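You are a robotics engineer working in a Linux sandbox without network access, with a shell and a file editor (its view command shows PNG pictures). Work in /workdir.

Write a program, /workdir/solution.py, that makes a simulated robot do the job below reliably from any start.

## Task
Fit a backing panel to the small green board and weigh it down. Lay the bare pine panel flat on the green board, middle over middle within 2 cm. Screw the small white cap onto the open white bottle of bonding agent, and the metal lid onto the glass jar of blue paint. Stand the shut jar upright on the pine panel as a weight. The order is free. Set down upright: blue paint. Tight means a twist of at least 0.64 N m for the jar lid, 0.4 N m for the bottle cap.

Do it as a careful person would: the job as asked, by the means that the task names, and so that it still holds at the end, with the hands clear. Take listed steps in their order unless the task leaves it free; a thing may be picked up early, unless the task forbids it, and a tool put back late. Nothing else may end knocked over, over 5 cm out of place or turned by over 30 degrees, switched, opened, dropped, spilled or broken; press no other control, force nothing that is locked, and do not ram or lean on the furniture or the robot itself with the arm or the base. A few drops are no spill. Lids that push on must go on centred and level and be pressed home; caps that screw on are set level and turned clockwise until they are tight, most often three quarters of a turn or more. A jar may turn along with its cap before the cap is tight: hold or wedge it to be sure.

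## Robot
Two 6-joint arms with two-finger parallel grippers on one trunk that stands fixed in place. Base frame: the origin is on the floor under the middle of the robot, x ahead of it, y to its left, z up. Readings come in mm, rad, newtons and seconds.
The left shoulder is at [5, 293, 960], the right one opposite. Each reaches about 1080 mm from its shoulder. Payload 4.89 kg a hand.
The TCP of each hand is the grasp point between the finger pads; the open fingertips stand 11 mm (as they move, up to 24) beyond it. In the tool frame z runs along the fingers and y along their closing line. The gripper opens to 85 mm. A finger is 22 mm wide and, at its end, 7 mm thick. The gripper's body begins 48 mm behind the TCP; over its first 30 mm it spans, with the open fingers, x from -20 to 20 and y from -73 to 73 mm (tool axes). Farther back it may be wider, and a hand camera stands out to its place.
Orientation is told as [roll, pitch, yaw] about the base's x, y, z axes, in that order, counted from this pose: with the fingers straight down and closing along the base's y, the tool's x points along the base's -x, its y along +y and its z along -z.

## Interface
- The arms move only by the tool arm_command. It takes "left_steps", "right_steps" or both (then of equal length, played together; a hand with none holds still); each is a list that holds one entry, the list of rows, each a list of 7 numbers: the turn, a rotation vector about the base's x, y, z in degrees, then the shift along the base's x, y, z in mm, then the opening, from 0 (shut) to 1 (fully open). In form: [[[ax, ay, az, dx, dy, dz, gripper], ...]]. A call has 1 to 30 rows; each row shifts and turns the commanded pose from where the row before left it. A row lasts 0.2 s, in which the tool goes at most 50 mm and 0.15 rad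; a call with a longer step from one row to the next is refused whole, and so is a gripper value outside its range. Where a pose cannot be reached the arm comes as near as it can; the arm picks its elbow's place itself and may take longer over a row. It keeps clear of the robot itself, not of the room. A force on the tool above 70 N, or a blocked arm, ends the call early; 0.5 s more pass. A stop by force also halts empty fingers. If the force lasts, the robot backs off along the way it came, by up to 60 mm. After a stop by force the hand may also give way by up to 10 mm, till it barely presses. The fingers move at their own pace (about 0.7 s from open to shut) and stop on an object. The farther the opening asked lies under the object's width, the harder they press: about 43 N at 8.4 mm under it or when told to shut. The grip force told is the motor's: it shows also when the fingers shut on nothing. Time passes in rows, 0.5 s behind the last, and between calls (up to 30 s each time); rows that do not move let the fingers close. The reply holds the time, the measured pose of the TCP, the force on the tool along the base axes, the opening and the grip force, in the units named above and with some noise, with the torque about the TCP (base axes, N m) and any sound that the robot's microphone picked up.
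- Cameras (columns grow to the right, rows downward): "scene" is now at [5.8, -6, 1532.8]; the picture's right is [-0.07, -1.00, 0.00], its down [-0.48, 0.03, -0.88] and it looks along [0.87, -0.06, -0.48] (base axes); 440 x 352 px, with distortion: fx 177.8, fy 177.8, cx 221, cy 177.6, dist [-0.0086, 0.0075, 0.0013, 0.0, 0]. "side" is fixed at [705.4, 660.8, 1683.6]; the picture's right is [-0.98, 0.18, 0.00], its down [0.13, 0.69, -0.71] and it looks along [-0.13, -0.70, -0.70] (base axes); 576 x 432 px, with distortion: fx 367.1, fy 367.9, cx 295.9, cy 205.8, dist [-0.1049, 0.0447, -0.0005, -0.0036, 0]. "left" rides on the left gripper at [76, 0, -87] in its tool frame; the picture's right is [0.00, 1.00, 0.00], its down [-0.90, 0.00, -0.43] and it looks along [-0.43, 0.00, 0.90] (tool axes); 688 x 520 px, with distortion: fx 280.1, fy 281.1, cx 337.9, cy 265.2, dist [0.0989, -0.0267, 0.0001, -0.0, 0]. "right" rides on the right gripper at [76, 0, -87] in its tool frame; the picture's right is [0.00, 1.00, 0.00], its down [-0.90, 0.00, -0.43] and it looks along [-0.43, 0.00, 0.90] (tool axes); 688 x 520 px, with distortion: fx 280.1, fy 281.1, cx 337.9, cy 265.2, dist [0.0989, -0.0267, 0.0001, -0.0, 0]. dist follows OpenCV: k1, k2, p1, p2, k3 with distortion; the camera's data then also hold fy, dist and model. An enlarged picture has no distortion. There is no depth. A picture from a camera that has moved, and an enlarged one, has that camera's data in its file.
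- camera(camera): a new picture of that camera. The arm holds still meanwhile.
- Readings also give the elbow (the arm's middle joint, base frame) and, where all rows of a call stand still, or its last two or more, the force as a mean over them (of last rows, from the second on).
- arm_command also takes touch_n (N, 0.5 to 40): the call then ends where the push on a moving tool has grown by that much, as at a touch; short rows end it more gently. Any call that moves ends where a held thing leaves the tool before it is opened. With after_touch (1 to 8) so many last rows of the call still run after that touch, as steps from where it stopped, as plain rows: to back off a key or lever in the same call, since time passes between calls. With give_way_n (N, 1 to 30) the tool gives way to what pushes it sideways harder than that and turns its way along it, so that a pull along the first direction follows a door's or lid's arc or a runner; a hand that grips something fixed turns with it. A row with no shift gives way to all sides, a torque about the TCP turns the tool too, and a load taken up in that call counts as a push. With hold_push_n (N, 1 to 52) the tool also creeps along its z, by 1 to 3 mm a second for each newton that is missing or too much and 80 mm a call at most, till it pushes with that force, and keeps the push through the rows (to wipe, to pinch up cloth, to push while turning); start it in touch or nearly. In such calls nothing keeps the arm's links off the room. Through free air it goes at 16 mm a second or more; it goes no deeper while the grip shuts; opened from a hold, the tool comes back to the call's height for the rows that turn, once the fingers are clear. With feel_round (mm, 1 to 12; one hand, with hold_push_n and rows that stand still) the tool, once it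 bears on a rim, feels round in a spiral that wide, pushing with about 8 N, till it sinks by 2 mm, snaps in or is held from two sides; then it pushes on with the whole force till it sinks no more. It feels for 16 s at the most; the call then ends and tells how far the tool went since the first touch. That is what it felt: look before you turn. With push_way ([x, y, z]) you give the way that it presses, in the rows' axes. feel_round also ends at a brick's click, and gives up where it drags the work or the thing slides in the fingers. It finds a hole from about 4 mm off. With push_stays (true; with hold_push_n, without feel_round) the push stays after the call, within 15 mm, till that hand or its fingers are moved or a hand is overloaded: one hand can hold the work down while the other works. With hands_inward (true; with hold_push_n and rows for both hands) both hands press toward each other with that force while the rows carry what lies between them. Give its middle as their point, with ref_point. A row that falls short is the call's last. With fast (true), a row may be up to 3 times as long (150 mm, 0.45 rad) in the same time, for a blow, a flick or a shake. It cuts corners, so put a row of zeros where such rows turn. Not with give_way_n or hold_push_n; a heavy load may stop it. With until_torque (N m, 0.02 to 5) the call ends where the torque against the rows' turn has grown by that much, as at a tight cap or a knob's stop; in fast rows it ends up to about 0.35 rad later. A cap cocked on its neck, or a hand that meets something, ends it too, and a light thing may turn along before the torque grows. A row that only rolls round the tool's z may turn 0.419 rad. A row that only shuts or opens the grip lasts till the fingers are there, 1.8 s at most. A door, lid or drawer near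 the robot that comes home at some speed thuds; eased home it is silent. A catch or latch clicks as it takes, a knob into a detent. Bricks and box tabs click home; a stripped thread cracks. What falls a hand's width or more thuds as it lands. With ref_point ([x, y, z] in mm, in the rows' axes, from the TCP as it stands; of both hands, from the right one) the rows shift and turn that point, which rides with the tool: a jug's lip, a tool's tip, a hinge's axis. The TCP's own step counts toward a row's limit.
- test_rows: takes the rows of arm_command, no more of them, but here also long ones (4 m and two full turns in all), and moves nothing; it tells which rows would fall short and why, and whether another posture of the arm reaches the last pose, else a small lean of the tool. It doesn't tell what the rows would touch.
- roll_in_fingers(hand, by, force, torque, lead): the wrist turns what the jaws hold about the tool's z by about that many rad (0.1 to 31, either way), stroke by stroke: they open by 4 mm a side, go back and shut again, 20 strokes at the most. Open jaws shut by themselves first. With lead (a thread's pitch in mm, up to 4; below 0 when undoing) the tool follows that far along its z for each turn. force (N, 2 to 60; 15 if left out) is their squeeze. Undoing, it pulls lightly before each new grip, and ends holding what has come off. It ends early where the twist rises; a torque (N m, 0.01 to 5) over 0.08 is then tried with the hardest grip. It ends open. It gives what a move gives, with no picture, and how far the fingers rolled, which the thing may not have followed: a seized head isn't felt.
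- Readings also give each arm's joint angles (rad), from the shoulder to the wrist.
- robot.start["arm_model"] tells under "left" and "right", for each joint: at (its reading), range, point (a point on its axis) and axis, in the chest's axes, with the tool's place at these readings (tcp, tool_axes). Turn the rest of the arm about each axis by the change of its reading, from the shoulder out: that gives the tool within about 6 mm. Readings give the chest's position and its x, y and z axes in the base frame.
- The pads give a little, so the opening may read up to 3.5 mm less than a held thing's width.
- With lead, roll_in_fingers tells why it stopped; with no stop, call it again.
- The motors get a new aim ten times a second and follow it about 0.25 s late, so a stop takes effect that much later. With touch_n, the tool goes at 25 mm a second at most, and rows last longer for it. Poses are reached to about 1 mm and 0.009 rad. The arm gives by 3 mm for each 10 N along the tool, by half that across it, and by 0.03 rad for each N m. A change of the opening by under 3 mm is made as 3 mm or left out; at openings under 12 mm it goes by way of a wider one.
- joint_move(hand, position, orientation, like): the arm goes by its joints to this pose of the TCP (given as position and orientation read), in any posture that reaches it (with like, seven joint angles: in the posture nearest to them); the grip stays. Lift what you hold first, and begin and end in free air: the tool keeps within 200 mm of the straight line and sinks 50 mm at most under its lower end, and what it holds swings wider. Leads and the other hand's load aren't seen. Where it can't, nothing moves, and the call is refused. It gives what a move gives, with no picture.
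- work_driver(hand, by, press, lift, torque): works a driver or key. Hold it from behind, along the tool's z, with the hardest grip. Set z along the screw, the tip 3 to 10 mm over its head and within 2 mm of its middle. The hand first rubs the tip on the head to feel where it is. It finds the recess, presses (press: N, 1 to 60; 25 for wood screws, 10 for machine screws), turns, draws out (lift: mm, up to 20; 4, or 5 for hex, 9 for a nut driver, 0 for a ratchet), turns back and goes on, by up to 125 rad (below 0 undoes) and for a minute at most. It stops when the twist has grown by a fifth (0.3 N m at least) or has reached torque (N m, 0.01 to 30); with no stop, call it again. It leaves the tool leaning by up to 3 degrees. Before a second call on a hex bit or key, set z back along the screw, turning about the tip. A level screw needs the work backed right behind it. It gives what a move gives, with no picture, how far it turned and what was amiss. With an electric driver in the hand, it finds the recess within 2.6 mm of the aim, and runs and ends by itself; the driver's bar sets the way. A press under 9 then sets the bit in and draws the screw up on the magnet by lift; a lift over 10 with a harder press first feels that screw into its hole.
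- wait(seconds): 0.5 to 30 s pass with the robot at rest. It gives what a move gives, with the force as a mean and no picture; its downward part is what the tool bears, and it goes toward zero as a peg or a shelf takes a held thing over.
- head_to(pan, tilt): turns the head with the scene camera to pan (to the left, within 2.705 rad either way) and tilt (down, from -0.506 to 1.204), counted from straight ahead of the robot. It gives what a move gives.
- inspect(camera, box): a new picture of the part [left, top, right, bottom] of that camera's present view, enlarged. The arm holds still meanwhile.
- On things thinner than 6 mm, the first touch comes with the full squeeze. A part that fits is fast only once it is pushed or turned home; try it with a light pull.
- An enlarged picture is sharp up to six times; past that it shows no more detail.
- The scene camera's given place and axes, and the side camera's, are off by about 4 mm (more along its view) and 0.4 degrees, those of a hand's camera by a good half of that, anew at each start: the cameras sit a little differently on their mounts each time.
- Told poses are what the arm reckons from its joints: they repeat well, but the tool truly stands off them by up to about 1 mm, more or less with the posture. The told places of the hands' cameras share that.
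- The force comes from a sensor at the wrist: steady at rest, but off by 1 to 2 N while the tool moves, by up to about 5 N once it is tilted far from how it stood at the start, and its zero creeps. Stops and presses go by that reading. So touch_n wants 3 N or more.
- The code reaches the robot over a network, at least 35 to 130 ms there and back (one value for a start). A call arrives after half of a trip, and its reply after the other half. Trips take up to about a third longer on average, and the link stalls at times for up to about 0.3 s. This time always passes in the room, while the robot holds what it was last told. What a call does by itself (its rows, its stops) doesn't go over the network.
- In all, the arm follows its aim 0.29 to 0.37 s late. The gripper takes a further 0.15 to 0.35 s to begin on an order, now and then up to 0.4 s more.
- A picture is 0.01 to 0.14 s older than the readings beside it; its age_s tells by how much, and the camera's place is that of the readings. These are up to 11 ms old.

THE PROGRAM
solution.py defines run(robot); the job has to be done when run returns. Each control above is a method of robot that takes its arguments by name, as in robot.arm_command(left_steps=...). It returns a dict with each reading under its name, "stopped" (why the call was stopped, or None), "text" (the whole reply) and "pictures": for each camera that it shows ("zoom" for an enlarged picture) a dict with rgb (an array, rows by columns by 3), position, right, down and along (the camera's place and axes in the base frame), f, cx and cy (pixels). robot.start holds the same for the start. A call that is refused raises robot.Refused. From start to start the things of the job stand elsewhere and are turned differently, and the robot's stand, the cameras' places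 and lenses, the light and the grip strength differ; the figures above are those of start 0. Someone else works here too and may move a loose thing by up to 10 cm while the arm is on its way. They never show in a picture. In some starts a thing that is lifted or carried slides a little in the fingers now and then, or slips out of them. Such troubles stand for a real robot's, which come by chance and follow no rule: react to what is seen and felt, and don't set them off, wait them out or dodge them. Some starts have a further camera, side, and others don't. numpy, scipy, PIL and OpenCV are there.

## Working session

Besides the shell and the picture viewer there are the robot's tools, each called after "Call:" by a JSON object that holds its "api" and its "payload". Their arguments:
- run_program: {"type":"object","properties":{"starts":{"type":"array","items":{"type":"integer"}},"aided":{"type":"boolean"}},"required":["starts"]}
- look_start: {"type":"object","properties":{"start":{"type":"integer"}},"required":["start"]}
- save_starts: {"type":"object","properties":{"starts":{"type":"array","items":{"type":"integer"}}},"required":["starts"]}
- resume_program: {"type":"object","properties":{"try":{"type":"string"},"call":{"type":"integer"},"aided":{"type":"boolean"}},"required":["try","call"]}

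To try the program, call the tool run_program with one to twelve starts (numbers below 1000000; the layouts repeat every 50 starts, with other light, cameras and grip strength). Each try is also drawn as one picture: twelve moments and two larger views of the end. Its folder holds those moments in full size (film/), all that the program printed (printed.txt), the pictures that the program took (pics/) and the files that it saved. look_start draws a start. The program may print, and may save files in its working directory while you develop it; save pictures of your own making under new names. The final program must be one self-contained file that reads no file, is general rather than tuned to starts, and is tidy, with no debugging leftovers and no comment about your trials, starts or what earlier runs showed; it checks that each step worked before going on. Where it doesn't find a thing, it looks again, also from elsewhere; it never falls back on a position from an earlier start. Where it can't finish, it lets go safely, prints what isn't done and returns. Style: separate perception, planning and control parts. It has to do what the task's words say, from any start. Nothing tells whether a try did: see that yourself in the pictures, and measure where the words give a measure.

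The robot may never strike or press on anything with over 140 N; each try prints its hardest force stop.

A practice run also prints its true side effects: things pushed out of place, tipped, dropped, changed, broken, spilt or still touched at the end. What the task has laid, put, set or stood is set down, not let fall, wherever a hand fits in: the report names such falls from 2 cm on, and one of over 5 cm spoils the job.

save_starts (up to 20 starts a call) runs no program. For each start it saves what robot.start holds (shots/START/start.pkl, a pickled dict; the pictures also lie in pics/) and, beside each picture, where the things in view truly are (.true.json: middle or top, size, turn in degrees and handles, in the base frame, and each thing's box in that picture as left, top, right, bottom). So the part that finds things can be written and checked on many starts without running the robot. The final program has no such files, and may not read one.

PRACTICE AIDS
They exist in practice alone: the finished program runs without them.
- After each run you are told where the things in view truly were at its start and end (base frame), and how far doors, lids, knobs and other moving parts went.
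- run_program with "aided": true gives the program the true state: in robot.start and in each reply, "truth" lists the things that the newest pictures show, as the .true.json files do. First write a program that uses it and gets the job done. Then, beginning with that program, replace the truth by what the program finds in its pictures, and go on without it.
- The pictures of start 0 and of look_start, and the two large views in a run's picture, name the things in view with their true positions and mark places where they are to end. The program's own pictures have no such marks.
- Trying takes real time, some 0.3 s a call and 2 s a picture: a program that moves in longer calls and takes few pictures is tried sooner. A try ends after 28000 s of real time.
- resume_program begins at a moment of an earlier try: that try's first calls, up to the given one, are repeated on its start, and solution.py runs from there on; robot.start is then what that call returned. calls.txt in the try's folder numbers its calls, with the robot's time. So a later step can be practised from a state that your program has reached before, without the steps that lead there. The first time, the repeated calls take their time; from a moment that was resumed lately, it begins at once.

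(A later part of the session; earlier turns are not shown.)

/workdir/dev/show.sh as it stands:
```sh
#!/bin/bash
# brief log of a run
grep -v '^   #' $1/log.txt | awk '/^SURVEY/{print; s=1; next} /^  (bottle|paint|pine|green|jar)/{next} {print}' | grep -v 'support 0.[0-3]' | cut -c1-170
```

Call:
{"api": "run_program", "payload": {"starts": [101,102,103,104,105,106,107,108,109,110,112,113], "aided": true}}

```text
start 101: the program ran to its end; ended at 555 s after 273 calls; force stops 0; side effects: none; picture: runs/014_start101/film.png
truly, at the start (base frame, mm): pine sample board middle [670.0, -200.0, 994.0], turned 180.0 degrees; green sample board middle [685.0, 314.0, 919.0], turned 175.0 degrees; spare bonding agent bottle middle [813.0, -233.0, 976.0], turned -32.0 degrees; blue paint jar middle [799.0, 75.0, 961.0], turned -32.0 degrees; wax polish tin middle [670.0, -200.0, 945.0], turned 180.0 degrees; bottle cap middle [650.0, 0.0, 918.0], turned 180.0 degrees; jar lid middle [630.0, 200.0, 917.0], turned 180.0 degrees; desk fan vanes middle [858.0, -514.0, 1175.0], turned to 0.0 degrees (shut 0.0, open 180.0)
truly, at the end (base frame, mm): pine sample board middle [687.0, 315.0, 938.0], turned 175.0 degrees; green sample board middle [685.0, 314.0, 919.0], turned 175.0 degrees; spare bonding agent bottle middle [813.0, -233.0, 976.0], turned -38.0 degrees; blue paint jar middle [687.0, 315.0, 999.0], turned -43.0 degrees; jar lid middle [687.0, 315.0, 1047.0], turned -54.0 degrees; sponge middle [658.0, 470.0, 926.0]; wax polish tin lid middle [670.0, -200.0, 983.0], turned 180.0 degrees
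truly, parts that move: desk fan vanes turns from 0 (shut) to 180 (open) degrees: 0 at the start, 0 to 0 on the way, 0 at the end; desk fan speed dial turns from 0 (shut) to 120 (open) degrees: 0 at the start, 0 to 0 on the way, 0 at the end; top right counter drawer slides from 0 (shut) to 475 (open) mm: 0 at the start, 0 to 0 on the way, 0 at the end; cleaner spray bottle trigger turns from 0 (shut) to 20 (open) degrees: -0 at the start, -0 to -0 on the way, -0 at the end; second right counter drawer slides from 0 (shut) to 475 (open) mm: 0 at the start, 0 to 0 on the way, 0 at the end; left counter cupboard door turns from 0 (shut) to 94 (open) degrees: 0 at the start, 0 to 0 on the way, 0 at the end
The job is done.
END t 555.4 cpu 63

start 102: the program ran to its end; ended at 674 s after 316 calls; force stops 0; side effects: none; picture: runs/014_start102/film.png
truly, at the start (base frame, mm): pine sample board middle [670.0, -200.0, 994.0], turned 180.0 degrees; green sample board middle [629.0, 314.0, 919.0], turned -172.0 degrees; spare bonding agent bottle middle [746.0, 146.0, 976.0], turned 164.0 degrees; blue paint jar middle [879.0, 48.0, 961.0], turned 77.0 degrees; bottle cap middle [650.0, 0.0, 918.0], turned 180.0 degrees; wax polish tin middle [670.0, -200.0, 945.0], turned 180.0 degrees
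truly, at the end (base frame, mm): pine sample board middle [684.0, 300.0, 938.0], turned -172.0 degrees; green sample board middle [684.0, 298.0, 919.0], turned -172.0 degrees; spare bonding agent bottle middle [745.0, 145.0, 976.0], turned 165.0 degrees; blue paint jar middle [687.0, 305.0, 999.0], turned 74.0 degrees; jar lid middle [687.0, 305.0, 1047.0], turned -63.0 degrees; sponge middle [658.0, 470.0, 926.0]; wax polish tin lid middle [670.0, -200.0, 983.0], turned 180.0 degrees
truly, parts that move: desk fan vanes turns from 0 (shut) to 180 (open) degrees: 0 at the start, 0 to 0 on the way, 0 at the end; desk fan speed dial turns from 0 (shut) to 120 (open) degrees: 0 at the start, 0 to 0 on the way, 0 at the end; top right counter drawer slides from 0 (shut) to 475 (open) mm: 0 at the start, 0 to 0 on the way, 0 at the end; cleaner spray bottle trigger turns from 0 (shut) to 20 (open) degrees: -0 at the start, -0 to -0 on the way, -0 at the end; second right counter drawer slides from 0 (shut) to 475 (open) mm: 0 at the start, 0 to 0 on the way, 0 at the end; left counter cupboard door turns from 0 (shut) to 94 (open) degrees: 0 at the start, 0 to 0 on the way, 0 at the end
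The job is done.
END t 674.2 cpu 75

start 103: the program ran to its end; ended at 494 s after 237 calls; force stops 0; side effects: none; picture: runs/014_start103/film.png
truly, at the start (base frame, mm): pine sample board middle [670.0, -200.0, 994.0], turned 180.0 degrees; green sample board middle [650.0, 350.0, 919.0], turned 180.0 degrees; spare bonding agent bottle middle [771.0, 57.0, 976.0], turned -138.0 degrees; blue paint jar middle [909.0, 39.0, 961.0], turned -34.0 degrees; jar lid middle [630.0, 200.0, 917.0], turned 180.0 degrees; sponge middle [658.0, 470.0, 926.0]; bottle cap middle [650.0, 0.0, 918.0], turned 180.0 degrees
truly, at the end (base frame, mm): pine sample board middle [651.0, 349.0, 938.0], turned -180.0 degrees; green sample board middle [650.0, 350.0, 919.0], turned 180.0 degrees; spare bonding agent bottle middle [771.0, 56.0, 976.0], turned -138.0 degrees; blue paint jar middle [653.0, 353.0, 999.0], turned -35.0 degrees; jar lid middle [653.0, 353.0, 1047.0], turned 88.0 degrees; sponge middle [658.0, 470.0, 926.0]; wax polish tin lid middle [670.0, -200.0, 983.0], turned 180.0 degrees
truly, parts that move: desk fan vanes turns from 0 (shut) to 180 (open) degrees: 0 at the start, 0 to 0 on the way, 0 at the end; desk fan speed dial turns from 0 (shut) to 120 (open) degrees: 0 at the start, 0 to 0 on the way, 0 at the end; top right counter drawer slides from 0 (shut) to 475 (open) mm: 0 at the start, 0 to 0 on the way, 0 at the end; cleaner spray bottle trigger turns from 0 (shut) to 20 (open) degrees: -0 at the start, -0 to -0 on the way, -0 at the end; second right counter drawer slides from 0 (shut) to 475 (open) mm: 0 at the start, 0 to 0 on the way, 0 at the end; left counter cupboard door turns from 0 (shut) to 94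 (open) degrees: 0 at the start, 0 to 0 on the way, 0 at the end
The job is done.
END t 493.7 cpu 52

start 104: the program ran to its end; ended at 508 s after 232 calls; force stops 0; side effects: none; picture: runs/014_start104/film.png
truly, at the start (base frame, mm): pine sample board middle [670.0, -200.0, 994.0], turned 180.0 degrees; green sample board middle [650.0, 350.0, 919.0], turned -180.0 degrees; spare bonding agent bottle middle [949.0, 37.0, 976.0], turned 105.0 degrees; blue paint jar middle [637.0, 95.0, 961.0], turned 119.0 degrees
truly, at the end (base frame, mm): pine sample board middle [652.0, 349.0, 938.0], turned -180.0 degrees; green sample board middle [650.0, 350.0, 919.0], turned 180.0 degrees; spare bonding agent bottle middle [947.0, 36.0, 976.0], turned 105.0 degrees; blue paint jar middle [652.0, 349.0, 999.0], turned 115.0 degrees; jar lid middle [652.0, 349.0, 1047.0], turned -169.0 degrees; sponge middle [658.0, 470.0, 926.0]; wax polish tin lid middle [670.0, -200.0, 983.0], turned 180.0 degrees
truly, parts that move: desk fan vanes turns from 0 (shut) to 180 (open) degrees: 0 at the start, 0 to 0 on the way, 0 at the end; desk fan speed dial turns from 0 (shut) to 120 (open) degrees: 0 at the start, 0 to 0 on the way, 0 at the end; top right counter drawer slides from 0 (shut) to 475 (open) mm: 0 at the start, 0 to 0 on the way, 0 at the end; cleaner spray bottle trigger turns from 0 (shut) to 20 (open) degrees: -0 at the start, -0 to -0 on the way, -0 at the end; second right counter drawer slides from 0 (shut) to 475 (open) mm: 0 at the start, 0 to 0 on the way, 0 at the end; left counter cupboard door turns from 0 (shut) to 94 (open) degrees: 0 at the start, 0 to 0 on the way, 0 at the end
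The job is done.
END t 507.8 cpu 52

start 105: the program ran to its end; ended at 857 s after 400 calls; force stops 0; side effects: none; picture: runs/014_start105/film.png
truly, at the start (base frame, mm): pine sample board middle [670.0, -250.0, 994.0], turned 180.0 degrees; green sample board middle [616.0, 299.0, 919.0], turned -6.0 degrees; spare bonding agent bottle middle [862.0, -312.0, 976.0], turned 177.0 degrees; blue paint jar middle [813.0, 129.0, 961.0], turned -51.0 degrees; jar lid middle [630.0, 150.0, 917.0], turned -180.0 degrees; bottle cap middle [650.0, -50.0, 918.0], turned -180.0 degrees; sponge middle [658.0, 420.0, 926.0]
truly, at the end (base frame, mm): pine sample board middle [688.0, 239.0, 938.0], turned 176.0 degrees; green sample board middle [682.0, 242.0, 919.0], turned -3.0 degrees; spare bonding agent bottle middle [861.0, -312.0, 976.0], turned 177.0 degrees; blue paint jar middle [609.0, 29.0, 961.0], turned -49.0 degrees; sponge middle [658.0, 420.0, 926.0]; wax polish tin lid middle [670.0, -250.0, 983.0], turned 180.0 degrees; wax polish tin middle [670.0, -250.0, 945.0], turned 180.0 degrees
truly, parts that move: desk fan vanes turns from 0 (shut) to 180 (open) degrees: 0 at the start, 0 to 0 on the way, 0 at the end; desk fan speed dial turns from 0 (shut) to 120 (open) degrees: 0 at the start, 0 to 0 on the way, 0 at the end; cleaner spray bottle trigger turns from 0 (shut) to 20 (open) degrees: -0 at the start, -0 to -0 on the way, -0 at the end; top right counter drawer slides from 0 (shut) to 475 (open) mm: 0 at the start, 0 to 0 on the way, 0 at the end; second right counter drawer slides from 0 (shut) to 475 (open) mm: 0 at the start, 0 to 0 on the way, 0 at the end; left counter cupboard door turns from 0 (shut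) to 94 (open) degrees: 0 at the start, 0 to 0 on the way, 0 at the end
Trouble: nothing was felt where a thing was to be set down
Trouble: nothing was felt where a thing was to be set down
Trouble: nothing was felt where a thing was to be set down
Trouble: nothing was felt where a thing was to be set down
Not done: lay the panel on the green board; stand the jar on the panel
END t 856.6 cpu 89

start 106: the program ran to its end; ended at 523 s after 253 calls; force stops 0; side effects: none; picture: runs/014_start106/film.png
truly, at the start (base frame, mm): pine sample board middle [670.0, -250.0, 994.0], turned 180.0 degrees; green sample board middle [650.0, 300.0, 919.0], turned 180.0 degrees; spare bonding agent bottle middle [880.0, -57.0, 976.0], turned 89.0 degrees; blue paint jar middle [950.0, 63.0, 961.0], turned 36.0 degrees; jar lid middle [630.0, 150.0, 917.0], turned 180.0 degrees; wax polish tin middle [670.0, -250.0, 945.0], turned 180.0 degrees
truly, at the end (base frame, mm): pine sample board middle [651.0, 302.0, 938.0], turned 180.0 degrees; green sample board middle [650.0, 300.0, 919.0], turned 180.0 degrees; spare bonding agent bottle middle [881.0, -57.0, 976.0], turned 85.0 degrees; blue paint jar middle [651.0, 301.0, 999.0], turned 36.0 degrees; jar lid middle [651.0, 301.0, 1047.0], turned 72.0 degrees; sponge middle [658.0, 420.0, 926.0]; wax polish tin lid middle [670.0, -250.0, 983.0], turned 180.0 degrees; wax polish tin middle [670.0, -250.0, 945.0], turned 180.0 degrees
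truly, parts that move: desk fan vanes turns from 0 (shut) to 180 (open) degrees: 0 at the start, 0 to 0 on the way, 0 at the end; desk fan speed dial turns from 0 (shut) to 120 (open) degrees: 0 at the start, 0 to 0 on the way, 0 at the end; cleaner spray bottle trigger turns from 0 (shut) to 20 (open) degrees: -0 at the start, -0 to -0 on the way, -0 at the end; top right counter drawer slides from 0 (shut) to 475 (open) mm: 0 at the start, 0 to 0 on the way, 0 at the end; second right counter drawer slides from 0 (shut) to 475 (open) mm: 0 at the start, 0 to 0 on the way, 0 at the end; left counter cupboard door turns from 0 (shut) to 94 (open) degrees: 0 at the start, 0 to 0 on the way, 0 at the end
The job is done.
END t 522.7 cpu 60

start 107: the program ran to its end; ended at 870 s after 408 calls; force stops 0; side effects: none; picture: runs/014_start107/film.png
truly, at the start (base frame, mm): pine sample board middle [670.0, -300.0, 994.0], turned 180.0 degrees; green sample board middle [698.0, 242.0, 919.0], turned -8.0 degrees; spare bonding agent bottle middle [708.0, -12.0, 976.0], turned -120.0 degrees; blue paint jar middle [928.0, 5.0, 961.0], turned -30.0 degrees; jar lid middle [630.0, 100.0, 917.0], turned -180.0 degrees
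truly, at the end (base frame, mm): pine sample board middle [705.0, 235.0, 938.0], turned 173.0 degrees; green sample board middle [698.0, 242.0, 919.0], turned -7.0 degrees; spare bonding agent bottle middle [709.0, -13.0, 976.0], turned -121.0 degrees; blue paint jar middle [608.0, -195.0, 961.0], turned -30.0 degrees; jar lid middle [608.0, -195.0, 1009.0], turned 11.0 degrees; wax polish tin lid middle [670.0, -300.0, 983.0], turned 180.0 degrees; sponge middle [658.0, 374.0, 926.0]; wax polish tin middle [670.0, -300.0, 945.0], turned 180.0 degrees
truly, parts that move: desk fan vanes turns from 0 (shut) to 180 (open) degrees: 0 at the start, 0 to 0 on the way, 0 at the end; desk fan speed dial turns from 0 (shut) to 120 (open) degrees: 0 at the start, 0 to 0 on the way, 0 at the end; cleaner spray bottle trigger turns from 0 (shut) to 20 (open) degrees: -0 at the start, -0 to -0 on the way, -0 at the end; top right counter drawer slides from 0 (shut) to 475 (open) mm: 0 at the start, 0 to 0 on the way, 0 at the end; second right counter drawer slides from 0 (shut) to 475 (open) mm: 0 at the start, 0 to 0 on the way, 0 at the end; left counter cupboard door turns from 0 (shut) to 94 (open) degrees: 0 at the start, 0 to 0 on the way, 0 at the end
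Trouble: nothing was felt where a thing was to be set down
Trouble: nothing was felt where a thing was to be set down
Trouble: no clear way for the left hand
Trouble: no clear way for the left hand
Trouble: the green board is not where it was expected
Trouble: the green board is not where it was expected
Not done: lay the panel on the green board; stand the jar on the panel
END t 869.7 cpu 103

start 108: the program ran to its end; ended at 693 s after 330 calls; force stops 0; side effects: none; picture: runs/014_start108/film.png
truly, at the start (base frame, mm): pine sample board middle [670.0, -250.0, 994.0], turned 180.0 degrees; green sample board middle [638.0, 264.0, 919.0], turned -177.0 degrees; spare bonding agent bottle middle [960.0, -157.0, 976.0], turned -46.0 degrees; blue paint jar middle [860.0, 145.0, 961.0], turned -78.0 degrees; wax polish tin middle [670.0, -250.0, 945.0], turned 180.0 degrees; bottle cap middle [650.0, -50.0, 918.0], turned 180.0 degrees
truly, at the end (base frame, mm): pine sample board middle [704.0, 253.0, 938.0], turned -176.0 degrees; green sample board middle [700.0, 250.0, 919.0], turned -176.0 degrees; spare bonding agent bottle middle [960.0, -157.0, 976.0], turned -45.0 degrees; blue paint jar middle [610.0, 29.0, 961.0], turned -78.0 degrees; sponge middle [658.0, 420.0, 926.0]; wax polish tin lid middle [670.0, -250.0, 983.0], turned 180.0 degrees; wax polish tin middle [670.0, -250.0, 945.0], turned 180.0 degrees
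truly, parts that move: desk fan vanes turns from 0 (shut) to 180 (open) degrees: 0 at the start, 0 to 0 on the way, 0 at the end; desk fan speed dial turns from 0 (shut) to 120 (open) degrees: 0 at the start, 0 to 0 on the way, 0 at the end; cleaner spray bottle trigger turns from 0 (shut) to 20 (open) degrees: -0 at the start, -0 to -0 on the way, -0 at the end; top right counter drawer slides from 0 (shut) to 475 (open) mm: 0 at the start, 0 to 0 on the way, 0 at the end; second right counter drawer slides from 0 (shut) to 475 (open) mm: 0 at the start, 0 to 0 on the way, 0 at the end; left counter cupboard door turns from 0 (shut) to 94 (open) degrees: 0 at the start, 0 to 0 on the way, 0 at the end
Trouble: nothing was felt where a thing was to be set down
Trouble: nothing was felt where a thing was to be set down
Trouble: no clear way for the right hand
Trouble: the green board is not where it was expected
Not done: lay the panel on the green board; stand the jar on the panel
END t 693.3 cpu 73

start 109: the program ran to its end; ended at 709 s after 322 calls; force stops 0; side effects: none; picture: runs/014_start109/film.png
truly, at the start (base frame, mm): pine sample board middle [670.0, -250.0, 994.0], turned 180.0 degrees; green sample board middle [697.0, 280.0, 919.0], turned 10.0 degrees; spare bonding agent bottle middle [932.0, -70.0, 976.0], turned -57.0 degrees; blue paint jar middle [908.0, 51.0, 961.0], turned 130.0 degrees; jar lid middle [630.0, 150.0, 917.0], turned -180.0 degrees
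truly, at the end (base frame, mm): pine sample board middle [630.0, 296.0, 938.0], turned -169.0 degrees; green sample board middle [628.0, 296.0, 919.0], turned 11.0 degrees; spare bonding agent bottle middle [932.0, -69.0, 976.0], turned -59.0 degrees; blue paint jar middle [632.0, 296.0, 999.0], turned 131.0 degrees; jar lid middle [632.0, 296.0, 1047.0], turned 122.0 degrees; sponge middle [656.0, 430.0, 926.0]; wax polish tin lid middle [670.0, -250.0, 983.0], turned 180.0 degrees; wax polish tin middle [670.0, -250.0, 945.0], turned 180.0 degrees
truly, parts that move: desk fan vanes turns from 0 (shut) to 180 (open) degrees: 0 at the start, 0 to 0 on the way, 0 at the end; desk fan speed dial turns from 0 (shut) to 120 (open) degrees: 0 at the start, 0 to 0 on the way, 0 at the end; cleaner spray bottle trigger turns from 0 (shut) to 20 (open) degrees: -0 at the start, -0 to -0 on the way, -0 at the end; top right counter drawer slides from 0 (shut) to 475 (open) mm: 0 at the start, 0 to 0 on the way, 0 at the end; second right counter drawer slides from 0 (shut) to 475 (open) mm: 0 at the start, 0 to 0 on the way, 0 at the end; left counter cupboard door turns from 0 (shut) to 94 (open) degrees: 0 at the start, 0 to 0 on the way, 0 at the end
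Trouble: stopped in row 8 (left hand): the held thing left the tool; the commanded pose is now the measured one
Trouble: stopped in row 21 (left hand): the held thing left the tool; the commanded pose is now the measured one
Trouble: stopped in row 8 (right hand): the held thing left the tool; the commanded pose is now the measured one
The job is done.
END t 708.5 cpu 72

start 110: the program ran to its end; ended at 526 s after 238 calls; force stops 0; side effects: none; picture: runs/014_start110/film.png
truly, at the start (base frame, mm): pine sample board middle [670.0, -250.0, 994.0], turned 180.0 degrees; green sample board middle [666.0, 276.0, 919.0], turned 3.0 degrees; spare bonding agent bottle middle [955.0, -147.0, 976.0], turned -147.0 degrees; blue paint jar middle [783.0, 117.0, 961.0], turned 170.0 degrees
truly, at the end (base frame, mm): pine sample board middle [668.0, 276.0, 938.0], turned -176.0 degrees; green sample board middle [666.0, 276.0, 919.0], turned 3.0 degrees; spare bonding agent bottle middle [954.0, -148.0, 976.0], turned -147.0 degrees; blue paint jar middle [669.0, 276.0, 999.0], turned 169.0 degrees; jar lid middle [669.0, 276.0, 1047.0], turned -179.0 degrees; sponge middle [658.0, 420.0, 926.0]; wax polish tin lid middle [670.0, -250.0, 983.0], turned 180.0 degrees; wax polish tin middle [670.0, -250.0, 945.0], turned 180.0 degrees
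truly, parts that move: desk fan vanes turns from 0 (shut) to 180 (open) degrees: 0 at the start, 0 to 0 on the way, 0 at the end; desk fan speed dial turns from 0 (shut) to 120 (open) degrees: 0 at the start, 0 to 0 on the way, 0 at the end; cleaner spray bottle trigger turns from 0 (shut) to 20 (open) degrees: -0 at the start, -0 to -0 on the way, -0 at the end; top right counter drawer slides from 0 (shut) to 475 (open) mm: 0 at the start, 0 to 0 on the way, 0 at the end; second right counter drawer slides from 0 (shut) to 475 (open) mm: 0 at the start, 0 to 0 on the way, 0 at the end; left counter cupboard door turns from 0 (shut) to 94 (open) degrees: 0 at the start, 0 to 0 on the way, 0 at the end
The job is done.
END t 525.9 cpu 55

start 112: the program ran to its end; ended at 492 s after 212 calls; force stops 0; side effects: none; picture: runs/014_start112/film.png
truly, at the start (base frame, mm): pine sample board middle [670.0, -200.0, 994.0], turned 180.0 degrees; green sample board middle [692.0, 319.0, 919.0], turned -1.0 degrees; spare bonding agent bottle middle [635.0, 71.0, 976.0], turned 56.0 degrees; blue paint jar middle [874.0, -101.0, 961.0], turned 41.0 degrees; wax polish tin middle [670.0, -200.0, 945.0], turned 180.0 degrees
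truly, at the end (base frame, mm): pine sample board middle [693.0, 317.0, 938.0], turned 179.0 degrees; green sample board middle [692.0, 319.0, 919.0], turned -1.0 degrees; spare bonding agent bottle middle [610.0, 91.0, 976.0], turned 55.0 degrees; blue paint jar middle [694.0, 316.0, 999.0], turned 41.0 degrees; jar lid middle [694.0, 316.0, 1047.0], turned -15.0 degrees; sponge middle [658.0, 470.0, 926.0]; wax polish tin lid middle [670.0, -200.0, 983.0], turned 180.0 degrees; bottle cap middle [610.0, 91.0, 1040.0], turned -92.0 degrees
truly, parts that move: desk fan vanes turns from 0 (shut) to 180 (open) degrees: 0 at the start, 0 to 0 on the way, 0 at the end; desk fan speed dial turns from 0 (shut) to 120 (open) degrees: 0 at the start, 0 to 0 on the way, 0 at the end; top right counter drawer slides from 0 (shut) to 475 (open) mm: 0 at the start, 0 to 0 on the way, 0 at the end; cleaner spray bottle trigger turns from 0 (shut) to 20 (open) degrees: -0 at the start, -0 to -0 on the way, -0 at the end; second right counter drawer slides from 0 (shut) to 475 (open) mm: 0 at the start, 0 to 0 on the way, 0 at the end; left counter cupboard door turns from 0 (shut) to 94 (open) degrees: 0 at the start, 0 to 0 on the way, 0 at the end
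The job is done.
END t 491.7 cpu 48

start 113: the program ran to its end; ended at 717 s after 341 calls; force stops 0; side effects: none; picture: runs/014_start113/film.png
truly, at the start (base frame, mm): pine sample board middle [670.0, -300.0, 994.0], turned 180.0 degrees; green sample board middle [650.0, 250.0, 919.0], turned -180.0 degrees; spare bonding agent bottle middle [815.0, -391.0, 976.0], turned 81.0 degrees; blue paint jar middle [837.0, 18.0, 961.0], turned -41.0 degrees; jar lid middle [630.0, 100.0, 917.0], turned -180.0 degrees; wax polish tin middle [670.0, -300.0, 945.0], turned 180.0 degrees; bottle cap middle [650.0, -100.0, 918.0], turned -180.0 degrees; sponge middle [658.0, 370.0, 926.0]
truly, at the end (base frame, mm): pine sample board middle [655.0, 246.0, 938.0], turned 179.0 degrees; green sample board middle [650.0, 250.0, 919.0], turned 180.0 degrees; spare bonding agent bottle middle [815.0, -391.0, 976.0], turned 83.0 degrees; blue paint jar middle [605.0, -15.0, 961.0], turned -40.0 degrees; wax polish tin lid middle [670.0, -300.0, 983.0], turned 180.0 degrees; sponge middle [658.0, 370.0, 926.0]; wax polish tin middle [670.0, -300.0, 945.0], turned 180.0 degrees
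truly, parts that move: desk fan vanes turns from 0 (shut) to 180 (open) degrees: 0 at the start, 0 to 0 on the way, 0 at the end; desk fan speed dial turns from 0 (shut) to 120 (open) degrees: 0 at the start, 0 to 0 on the way, 0 at the end; cleaner spray bottle trigger turns from 0 (shut) to 20 (open) degrees: -0 at the start, -0 to -0 on the way, -0 at the end; top right counter drawer slides from 0 (shut) to 475 (open) mm: 0 at the start, 0 to 0 on the way, 0 at the end; second right counter drawer slides from 0 (shut) to 475 (open) mm: 0 at the start, 0 to 0 on the way, 0 at the end; left counter cupboard door turns from 0 (shut) to 94 (open) degrees: 0 at the start, 0 to 0 on the way, 0 at the end
Trouble: the green board is not where it was expected
Trouble: nothing was felt where a thing was to be set down
Trouble: the green board is not where it was expected
Trouble: the green board is not where it was expected
Not done: lay the panel on the green board; stand the jar on the panel
END t 717.2 cpu 75
```

```bash
cd /workdir; awk '/STEP lay/{p++} /^SURVEY/&&p{exit} p' runs/014_start105/log.txt | cut -c1-230; for s in 105 107 108 113; do echo == $s; dev/show.sh runs/014_start$s | grep -A8 'STEP lay' | grep -v 'track pine' | cut -c1-120 | head -24; done
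```

```text
STEP lay [20. 20.]
   #11 t23 l25 [670.5, -181.5, 1094.1] F[2.2, 0.3, 0.6] M-0.1 op85.1 g0.1 q-1.00   
   #12 t27 r14 [670.5, -315.1, 1094.4] F[-1.1, -0.3, 0.1] M-0.06 op85.1 g0.1 q-1.77   
  track pine panel moved [ 0.28 -0.54  0.62] support 0.74 err [0.71 0.73 1.19] dyaw 0.2
  track pine panel moved [-1.69  0.72  0.61] support 0.75 err [0.31 0.72 1.18] dyaw 0.2
   #15 t28 l2 [670.6, -182.4, 1093.6] F[2.0, 0.3, 0.9] M-0.1 op85.1 g0.1 q-1.00 r2 [670.6, -316.1, 1094.3] F[-1.1, -0.2, 0.6] M-0.07 op85.1 g0.2 q-1.77   
   #16 t33 l20 [670.6, -182.5, 1004.5] F[2.1, 0.2, 0.8] M-0.1 op85.1 g0.0 q-1.00 r20 [670.5, -315.9, 1005.0] F[-0.4, -0.1, 0.4] M-0.02 op85.1 g0.0 q-1.77 {'touch_n': 8}  
   #17 t34 l0 [670.6, -182.5, 1004.5] F[2.3, 0.1, 1.0] M-0.1 op85.1 g0.1 q-1.00 r0 [670.5, -315.9, 1005.0] F[-0.3, -0.3, 0.5] M-0.02 op85.1 g0.1 q-1.77 {'seconds': 0.5}  
   #18 t36 l6 [670.4, -190.4, 1003.6] F[2.2, 0.5, 0.3] M-0.12 op85.1 g0.0 q-0.99 r6 [671.0, -308.3, 1004.1] F[-0.7, -0.8, -0.4] M-0.05 op85.1 g0.0 q-1.76   
   #19 t38 l4 [670.8, -191.2, 1003.8] F[1.7, 4.0, 1.1] M-0.08 op85.1 g0.0 q-0.99 r4 [671.1, -307.4, 1004.1] F[-1.0, -3.9, -1.1] M-0.07 op85.1 g0.6 q-1.76   
   #20 t40 l4 [671.0, -191.3, 1003.7] F[0.0, 9.0, 1.3] M-0.19 op85.1 g0.3 q-0.99 r4 [670.8, -307.4, 1004.3] F[0.6, -9.2, -0.8] M-0.15 op85.1 g0.7 q-1.75   
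   #21 t46 l30 [623.4, 357.7, 1008.1] F[3.5, 10.3, -0.1] M-0.1 op85.1 g0.1 q-1.96 r30 [611.9, 241.8, 1007.0] F[-2.0, -10.8, -0.8] M-0.01 op85.1 g0.3 q-0.79   
      truth: mple board [670.0, -250.0, 995.0] -> [617.0, 300.0, 998.0] tilt 1
      truth: mple board [616.0, 299.0, 919.0] -> [682.0, 242.0, 919.0] tilt 0
   #22 t47 l1 [623.4, 357.7, 1008.0] F[3.6, 10.5, -0.1] M-0.1 op85.1 g0.5 q-1.96 r1 [611.9, 241.9, 1006.9] F[-1.5, -11.0, -0.7] M0.02 op85.1 g0.3 q-0.79   
   #23 t48 l0 [623.4, 357.8, 1008.0] F[3.6, 9.9, -0.4] M-0.1 op85.1 g0.1 q-1.96 r0 [611.9, 241.9, 1007.0] F[-1.9, -10.9, -0.7] M-0.01 op85.1 g0.1 q-0.79 {'seconds': 0.5}  
  track green board moved [13.42 -1.1   1.79] support 0.26 err [-52.    56.24   2.18] dyaw -2.6
  track green board moved [-1.42  1.47  0.48] support 0.68 err [0.58 1.47 0.87] dyaw -0.5
  track green board moved [-7.44 -7.37 -0.01] support 0.19 err [ 39.56 -37.37   0.39] dyaw -85.1
   #26 t52 l11 [686.4, 301.7, 1006.8] F[4.1, 11.1, -0.2] M-0.13 op85.1 g0.2 q-1.80 r11 [679.5, 185.7, 1006.4] F[-3.4, -10.8, -0.5] M0.14 op85.1 g0.1 q-0.94   
      truth: mple board [617.0, 300.0, 998.0] -> [682.0, 243.0, 997.0] tilt 1
   #27 t53 l0 [686.4, 301.7, 1006.9] F[4.4, 11.0, -0.2] M-0.14 op85.1 g0.0 q-1.80 r0 [679.5, 185.7, 1006.4] F[-3.2, -11.0, -0.5] M0.16 op85.1 g0.1 q-0.94 {'seconds': 0.5}  
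  track green board moved [ 1.46 -0.38  1.23] support 0.74 err [2.04 1.09 1.62] dyaw -0.1
  track green board moved [-0.    1.05  1.25] support 0.74 err [2.   1.05 1.64] dyaw -0.1
   #30 t57 l11 [687.8, 301.4, 956.2] F[4.1, 10.9, 0.1] M-0.06 op85.1 g0.3 q-1.79 r11 [681.5, 185.3, 955.0] F[-2.6, -11.2, -0.4] M0.09 op85.1 g0.7 q-0.95   
      truth: mple board [682.0, 243.0, 997.0] -> [684.0, 243.0, 946.0] tilt 1
   #31 t59 l13 [688.2, 301.8, 947.9] F[1.7, 1.6, 0.2] M-0.08 op85.1 g0.1 q-1.79 r13 [681.7, 185.5, 947.6] F[0.0, -2.1, 0.7] M-0.01 op85.1 g0.3 q-0.95 {'touch_n': 4} stopped in row 10 (left hand): the force on the tool changed by a
   #32 t62 l9 [688.8, 312.3, 948.0] F[2.0, -0.3, 0.7] M-0.1 op85.1 g0.1 q-1.81 r9 [681.3, 174.7, 948.3] F[-0.5, 0.1, -0.4] M-0.07 op85.1 g0.1 q-0.96   
   #33 t64 l7 [688.8, 312.4, 1028.1] F[2.1, 0.4, -0.2] M-0.13 op85.1 g0.0 q-1.81 r7 [681.1, 174.7, 1027.3] F[-0.5, -0.2, -0.4] M-0.03 op85.1 g0.0 q-0.96   
   #34 t68 l14 [399.9, 429.5, 1228.9] F[0.3, -0.8, -0.4] M0.0 op85.1 g0.0 q-0.43   
   #35 t73 r25 [400.4, -429.5, 1230.7] F[-0.3, -0.8, 0.2] M0.0 op85.1 g0.0 q-0.44   
   #36 t75 l6 [599.4, 340.1, 1229.5] F[-0.3, -0.2, -0.2] M0.05 op85.1 g0.0 q-0.11 r6 [599.5, -340.2, 1229.8] F[-0.7, 0.1, -1.5] M-0.02 op85.1 g0.1 q-0.11   
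   #39 t78 l6 [620.4, 135.1, 1230.3] F[0.0, 0.1, 0.0] M0.03 op85.1 g0.1 q0.27 r6 [620.0, -135.7, 1229.9] F[-0.8, -0.1, -0.9] M0.0 op85.1 g0.1 q0.28   
   #42 t81 l13 [720.0, 229.8, 1149.6] F[-0.4, -0.5, 0.4] M0.0 op85.1 g0.1 q-1.31 r13 [719.3, -231.0, 1149.1] F[-0.5, -0.3, -0.2] M-0.01 op85.1 g0.1 q-1.31   
== 105
STEP lay [20. 20.]
      truth: mple board [670.0, -250.0, 995.0] -> [617.0, 300.0, 998.0] tilt 1
      truth: mple board [616.0, 299.0, 919.0] -> [682.0, 242.0, 919.0] tilt 0
  track green board moved [-1.42  1.47  0.48] support 0.68 err [0.58 1.47 0.87] dyaw -0.5
      truth: mple board [617.0, 300.0, 998.0] -> [682.0, 243.0, 997.0] tilt 1
  track green board moved [ 1.46 -0.38  1.23] support 0.74 err [2.04 1.09 1.62] dyaw -0.1
  track green board moved [-0.    1.05  1.25] support 0.74 err [2.   1.05 1.64] dyaw -0.1
--
STEP lay [12. 20.]
      truth: mple board [685.0, 244.0, 938.0] -> [683.0, 239.0, 1004.0] tilt 0
  track green board moved [ 4.43  5.36 -1.61] support 0.53 err [4.06 2.9  5.33] dyaw -0.1
  track green board moved [ 2.11  3.   -1.6 ] support 0.53 err [4.11 3.   5.35] dyaw -0.0
      truth: mple board [683.0, 239.0, 1004.0] -> [687.0, 245.0, 952.0] tilt 0
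Trouble: nothing was felt where a thing was to be set down
SURVEY #98 t194 level 910.9 cpu 5.1  
STEP lay [12. 20.]
      truth: mple board [688.0, 245.0, 938.0] -> [684.0, 242.0, 1004.0] tilt 0
  track green board moved [ 4.25  3.06 -0.43] support 0.51 err [4.64 3.58 6.24] dyaw 0.1
  track green board moved [ 2.69  3.61 -0.36] support 0.51 err [4.69 3.61 6.31] dyaw 0.0
      truth: mple board [684.0, 242.0, 1004.0] -> [688.0, 245.0, 952.0] tilt 0
Trouble: nothing was felt where a thing was to be set down
SURVEY #128 t258 level 910.9 cpu 5.4  
--
STEP lay [12. 12.]
== 107
STEP lay [20. 28.]
      truth: mple board [670.0, -300.0, 995.0] -> [698.0, 242.0, 999.0] tilt 0
  track green board moved [0.61 0.45 0.13] support 0.75 err [0.16 0.23 0.11] dyaw 0.6
  track green board moved [-0.73  0.08  0.16] support 0.75 err [0.27 0.08 0.15] dyaw 0.6
      truth: mple board [699.0, 242.0, 999.0] -> [699.0, 242.0, 946.0] tilt 0
SURVEY #40 t74 level 910.0 cpu 5.3  
STEP carry paint jar [927.33   3.44 910.02] -> [ 609. -195.  910.] left lean 30
--
STEP lay [20. 20.]
      truth: mple board [700.0, 243.0, 938.0] -> [696.0, 239.0, 1004.0] tilt 0
  track green board moved [ 5.57 -1.85  0.96] support 0.47 err [ 3.35 -4.67  6.56] dyaw -0.2
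  track green board moved [ 2.25 -4.68  0.88] support 0.47 err [ 3.25 -4.68  6.48] dyaw -0.3
      truth: mple board [696.0, 239.0, 1004.0] -> [702.0, 238.0, 951.0] tilt 0
SURVEY #96 t192 level 910.0 cpu 6.0  
STEP lay [20. 20.]
      truth: mple board [703.0, 237.0, 939.0] -> [700.0, 236.0, 1006.0] tilt 0
  track green board moved [ 2.86 -1.16  2.13] support 0.60 err [ 4.81 -7.87  9.61] dyaw 0.0
  track green board moved [ 3.78 -4.94  2.13] support 0.60 err [ 4.78 -7.94  9.61] dyaw -0.0
      truth: mple board [700.0, 236.0, 1006.0] -> [703.0, 234.0, 954.0] tilt 0
Trouble: nothing was felt where a thing was to be set down
SURVEY #127 t254 level 910.0 cpu 5.8  
STEP lay [20. 20.]
      truth: mple board [703.0, 234.0, 939.0] -> [705.0, 232.0, 1011.0] tilt 1
  track green board moved [-0.3   0.5   0.21] support 0.46 err [ 6.5  -9.52 12.53] dyaw -0.3
== 108
STEP lay [20. 20.]
      truth: mple board [670.0, -250.0, 995.0] -> [638.0, 264.0, 997.0] tilt 1
      truth: mple board [638.0, 264.0, 919.0] -> [700.0, 250.0, 919.0] tilt 0
  track green board moved [ 1.18 -0.22  0.33] support 0.63 err [0.18 0.78 0.48] dyaw -0.1
      truth: mple board [638.0, 264.0, 997.0] -> [701.0, 251.0, 997.0] tilt 1
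  track green board moved [0.02 0.07 0.14] support 0.74 err [0.2  0.85 0.3 ] dyaw 0.0
  track green board moved [ 1.2  -0.16  0.17] support 0.74 err [0.2  0.84 0.32] dyaw 0.1
--
STEP lay [12. 20.]
      truth: mple board [700.0, 251.0, 938.0] -> [698.0, 246.0, 1005.0] tilt 0
  track green board moved [ 5.29  6.9  -1.47] support 0.55 err [2.78 3.17 4.95] dyaw -0.2
  track green board moved [ 0.78  5.15 -1.47] support 0.55 err [2.78 3.15 4.95] dyaw -0.2
      truth: mple board [698.0, 246.0, 1005.0] -> [703.0, 253.0, 953.0] tilt 0
      truth: mple board [703.0, 253.0, 953.0] -> [704.0, 253.0, 938.0] tilt 0
Trouble: nothing was felt where a thing was to be set down
--
STEP lay [12. 20.]
      truth: mple board [704.0, 253.0, 938.0] -> [708.0, 251.0, 1004.0] tilt 0
  track green board moved [-4.61  3.04 -1.27] support 0.52 err [2.75 3.71 5.17] dyaw 0.1
  track green board moved [ 3.8   5.72 -1.23] support 0.52 err [2.8  3.72 5.21] dyaw 0.1
      truth: mple board [708.0, 251.0, 1004.0] -> [703.0, 254.0, 952.0] tilt 0
Trouble: nothing was felt where a thing was to be set down
SURVEY #184 t376 level 910.1 cpu 5.5  
--
== 113
STEP lay [20. 28.]
      truth: mple board [671.0, -300.0, 995.0] -> [650.0, 249.0, 998.0] tilt 1
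  track green board moved [0.54 0.56 0.29] support 0.77 err [ 0.07 -0.18  0.37] dyaw 0.2
  track green board moved [-0.94 -1.17  0.3 ] support 0.77 err [ 0.06 -0.17  0.37] dyaw 0.2
      truth: mple board [650.0, 249.0, 998.0] -> [651.0, 249.0, 946.0] tilt 1
SURVEY #39 t73 level 910.2 cpu 4.6  
STEP carry paint jar [836.33  17.79 910.19] -> [607.5  -15.   910.16] right lean 30
--
STEP lay [28. 28.]
      truth: mple board [652.0, 249.0, 939.0] -> [653.0, 243.0, 1005.0] tilt 1
      truth: mple board [653.0, 243.0, 1005.0] -> [651.0, 248.0, 1020.0] tilt 1
      truth: mple board [651.0, 248.0, 1020.0] -> [652.0, 249.0, 946.0] tilt 0
Trouble: the green board is not where it was expected
SURVEY #96 t188 level 910.2 cpu 5.5  
STEP lay [20. 20.]
      truth: mple board [652.0, 249.0, 938.0] -> [654.0, 246.0, 1005.0] tilt 1
  track green board moved [ 0.86 -2.97  0.15] support 0.49 err [ 3.33 -7.84  6.46] dyaw -1.0
  track green board moved [ 2.55 -6.96 -0.  ] support 0.46 err [ 3.55 -8.96  6.31] dyaw -0.1
      truth: mple board [654.0, 246.0, 1005.0] -> [655.0, 242.0, 953.0] tilt 1
Trouble: nothing was felt where a thing was to be set down
SURVEY #126 t250 level 910.2 cpu 5.0  
--
STEP lay [28. 20.]
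      truth: mple board [655.0, 242.0, 939.0] -> [662.0, 238.0, 1005.0] tilt 0
```

```bash
cd /workdir && for s in 101 102 103 104 105 106 107 108 109 110 112 113; do echo "== $s"; grep -E '^  (green board|pine panel) ' runs/014_start$s/log.txt | awk 'NR>2' | head -6 | sed 's/  */ /g' | cut -c1-90 | paste - - ; done
```

```text
== 101
 pine panel [687.62 315.01 928.24] 0.82 err [ 0.62 0.01 -0.76] dyaw -0.2	 green board [696.5 312.21 911.85] 0.51 err [11.5 -1.79 1.85] dyaw -0.3
 pine panel [687.55 314.99 928.22] 0.81 err [ 0.55 -0.01 -0.78] dyaw -0.2	 green board [698.16 312.3 912.09] 0.48 err [13.16 -1.7 2.09] dyaw 0.2
 pine panel [687.77 314.82 928.15] 0.82 err [ 0.77 -0.18 -0.85] dyaw -0.2	 green board [697.74 312.01 912.46] 0.48 err [12.74 -1.99 2.46] dyaw -0.3
== 102
 pine panel [628.98 311.89 927.72] 0.88 err [-0.02 -1.11 -1.28] dyaw 0.1	 green board [682.55 296.72 908.97] 0.45 err [-1.45 -1.28 -1.03] dyaw -0.3
 pine panel [628.91 311.94 928.21] 0.88 err [-0.09 -1.06 -0.79] dyaw 0.1	 green board [682.83 296.99 909.42] 0.45 err [-1.17 -1.01 -0.58] dyaw -0.3
 pine panel [628.75 311.88 928.23] 0.89 err [-0.25 -1.12 -0.77] dyaw 0.1	 green board [682.64 296.88 909.16] 0.43 err [-1.36 -1.12 -0.84] dyaw -0.3
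== 103
 pine panel [651.48 349.53 929.38] 0.81 err [ 0.48 -0.47 0.38] dyaw 0.3	 green board [654.61 349.23 910.83] 0.51 err [ 4.61 -0.77 0.83] dyaw 0.4
 pine panel [651.61 349.61 928.97] 0.82 err [ 0.61 -0.39 -0.03] dyaw 0.3	 green board [656.99 349.46 910.92] 0.51 err [ 6.99 -0.54 0.92] dyaw 0.3
 pine panel [651.69 349.67 928.79] 0.83 err [ 0.69 -0.33 -0.21] dyaw 0.3	 green board [661.63 349.4 912.15] 0.46 err [11.63 -0.6 2.15] dyaw 0.4
== 104
 pine panel [652.47 348.09 928.71] 0.82 err [ 0.47 -0.91 -0.29] dyaw 0.5	 green board [656.28 349.43 910.46] 0.47 err [ 6.28 -0.57 0.46] dyaw -1.2
 pine panel [652.5 348.08 928.88] 0.82 err [ 0.5 -0.92 -0.12] dyaw 0.5	 green board [663.74 348.14 910.56] 0.42 err [13.74 -1.86 0.56] dyaw 0.5
 pine panel [652.49 348.17 928.81] 0.82 err [ 0.49 -0.83 -0.19] dyaw 0.5	 green board [664.03 348.42 910.62] 0.42 err [14.03 -1.58 0.62] dyaw 0.7
== 105
 pine panel [684.68 243.92 929.76] 0.85 err [0.68 0.92 0.76] dyaw 0.1	 green board [682.9 242.18 912.87] 0.53 err [0.9 0.18 2.87] dyaw -0.4
 pine panel [684.71 243.7 930.1 ] 0.85 err [0.71 0.7 1.1 ] dyaw 0.1	 green board [681.63 239.55 916.94] 0.53 err [-0.37 -2.45 6.94] dyaw -0.1
 pine panel [687.85 244.84 929.95] 0.86 err [0.85 0.84 0.95] dyaw 0.3	 green board [682.4 242.51 916.67] 0.56 err [0.4 0.51 6.67] dyaw 1.3
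== 106
 pine panel [650.56 301.71 928.91] 0.88 err [-0.44 -0.29 -0.09] dyaw -0.1	 green board [652.88 299.47 913.86] 0.54 err [ 2.88 -0.53 3.86] dyaw -0.1
 pine panel [650.7 301.69 928.94] 0.87 err [-0.3 -0.31 -0.06] dyaw -0.1	 green board [658.28 299.56 914.51] 0.50 err [ 8.28 -0.44 4.51] dyaw -0.6
 pine panel [650.47 301.55 929.07] 0.87 err [-0.53 -0.45 0.07] dyaw -0.1	 green board [658.99 299.39 914.51] 0.50 err [ 8.99 -0.61 4.51] dyaw -0.2
== 107
 pine panel [698.95 243.27 928.74] 0.84 err [-0.05 0.27 -0.26] dyaw -0.3	 green board [697.67 242.25 911.91] 0.46 err [-0.33 0.25 1.91] dyaw 0.8
 pine panel [698.75 243.24 928.88] 0.85 err [-0.25 0.24 -0.12] dyaw -0.3	 green board [695.79 239.19 915.6 ] 0.52 err [-2.21 -2.81 5.6 ] dyaw 0.8
 pine panel [702.12 237.03 928.88] 0.85 err [ 0.12 0.03 -0.12] dyaw -0.2	 green board [699.95 235.29 917.48] 0.54 err [ 1.95 -6.71 7.48] dyaw 0.9
== 108
 pine panel [699.97 250.79 929.07] 0.85 err [-1.03 -0.21 0.07] dyaw 0.1	 green board [699.34 250.03 911.84] 0.47 err [-0.66 0.03 1.84] dyaw 0.0
 pine panel [699.89 250.81 928.89] 0.84 err [-1.11 -0.19 -0.11] dyaw 0.1	 green board [699.13 247.89 914.32] 0.53 err [-0.87 -2.11 4.32] dyaw -0.8
 pine panel [699.92 251.07 928.81] 0.84 err [-1.08 0.07 -0.19] dyaw 0.1	 green board [697.5 246.27 916.42] 0.49 err [-2.5 -3.73 6.42] dyaw 0.2
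== 109
 pine panel [630.55 295.24 928.45] 0.82 err [ 0.55 -0.76 -0.55] dyaw 0.2	 green board [632.82 298.74 909.78] 0.46 err [ 4.82 2.74 -0.22] dyaw 0.2
 pine panel [630.64 295.03 927.95] 0.82 err [ 0.64 -0.97 -1.05] dyaw 0.2	 green board [635.83 299.45 909.62] 0.42 err [ 7.83 3.45 -0.38] dyaw 0.2
 pine panel [630.47 295.19 928.46] 0.82 err [ 0.47 -0.81 -0.54] dyaw 0.2	 green board [641.06 300.47 909.47] 0.39 err [13.06 4.47 -0.53] dyaw 0.3
== 110
 pine panel [668.14 276.28 928.68] 0.85 err [ 0.14 0.28 -0.32] dyaw -0.3	 green board [666.46 274.94 911.49] 0.53 err [ 0.46 -1.06 1.49] dyaw 1.1
 pine panel [667.98 276.35 928.43] 0.85 err [-0.02 0.35 -0.57] dyaw -0.4	 green board [666.13 273.02 913.56] 0.52 err [ 0.13 -2.98 3.56] dyaw 0.6
 pine panel [668.1 276.36 928.55] 0.85 err [ 0.1 0.36 -0.45] dyaw -0.3	 green board [666.24 273.02 913.76] 0.53 err [ 0.24 -2.98 3.76] dyaw 0.6
== 112
 pine panel [693.27 315.67 928.65] 0.81 err [ 0.27 -1.33 -0.35] dyaw -0.2	 green board [697.57 318.7 910.75] 0.47 err [ 5.57 -0.3 0.75] dyaw -0.1
 pine panel [693.41 315.8 928.45] 0.81 err [ 0.41 -1.2 -0.55] dyaw -0.3	 green board [706.1 318.47 910.75] 0.45 err [14.1 -0.53 0.75] dyaw -0.2
 pine panel [693.55 315.56 928.29] 0.81 err [ 0.55 -1.44 -0.71] dyaw -0.2	 green board [706.18 318.39 910.82] 0.45 err [14.18 -0.61 0.82] dyaw -0.1
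== 113
 pine panel [650.52 247.52 928.28] 0.84 err [-0.48 -0.48 -0.72] dyaw -0.1	 green board [651.49 246.66 911.97] 0.48 err [ 1.49 -3.34 1.97] dyaw -0.2
 pine panel [650.62 247.37 928.34] 0.84 err [-0.38 -0.63 -0.66] dyaw -0.1	 green board [652.33 243.26 916.37] 0.54 err [ 2.33 -6.74 6.37] dyaw -0.1
 pine panel [650.76 249.27 928.3 ] 0.84 err [-0.24 -0.73 -0.7 ] dyaw 0.3	 green board [652.47 245.13 916.32] 0.55 err [ 2.47 -4.87 6.32] dyaw 0.3
```

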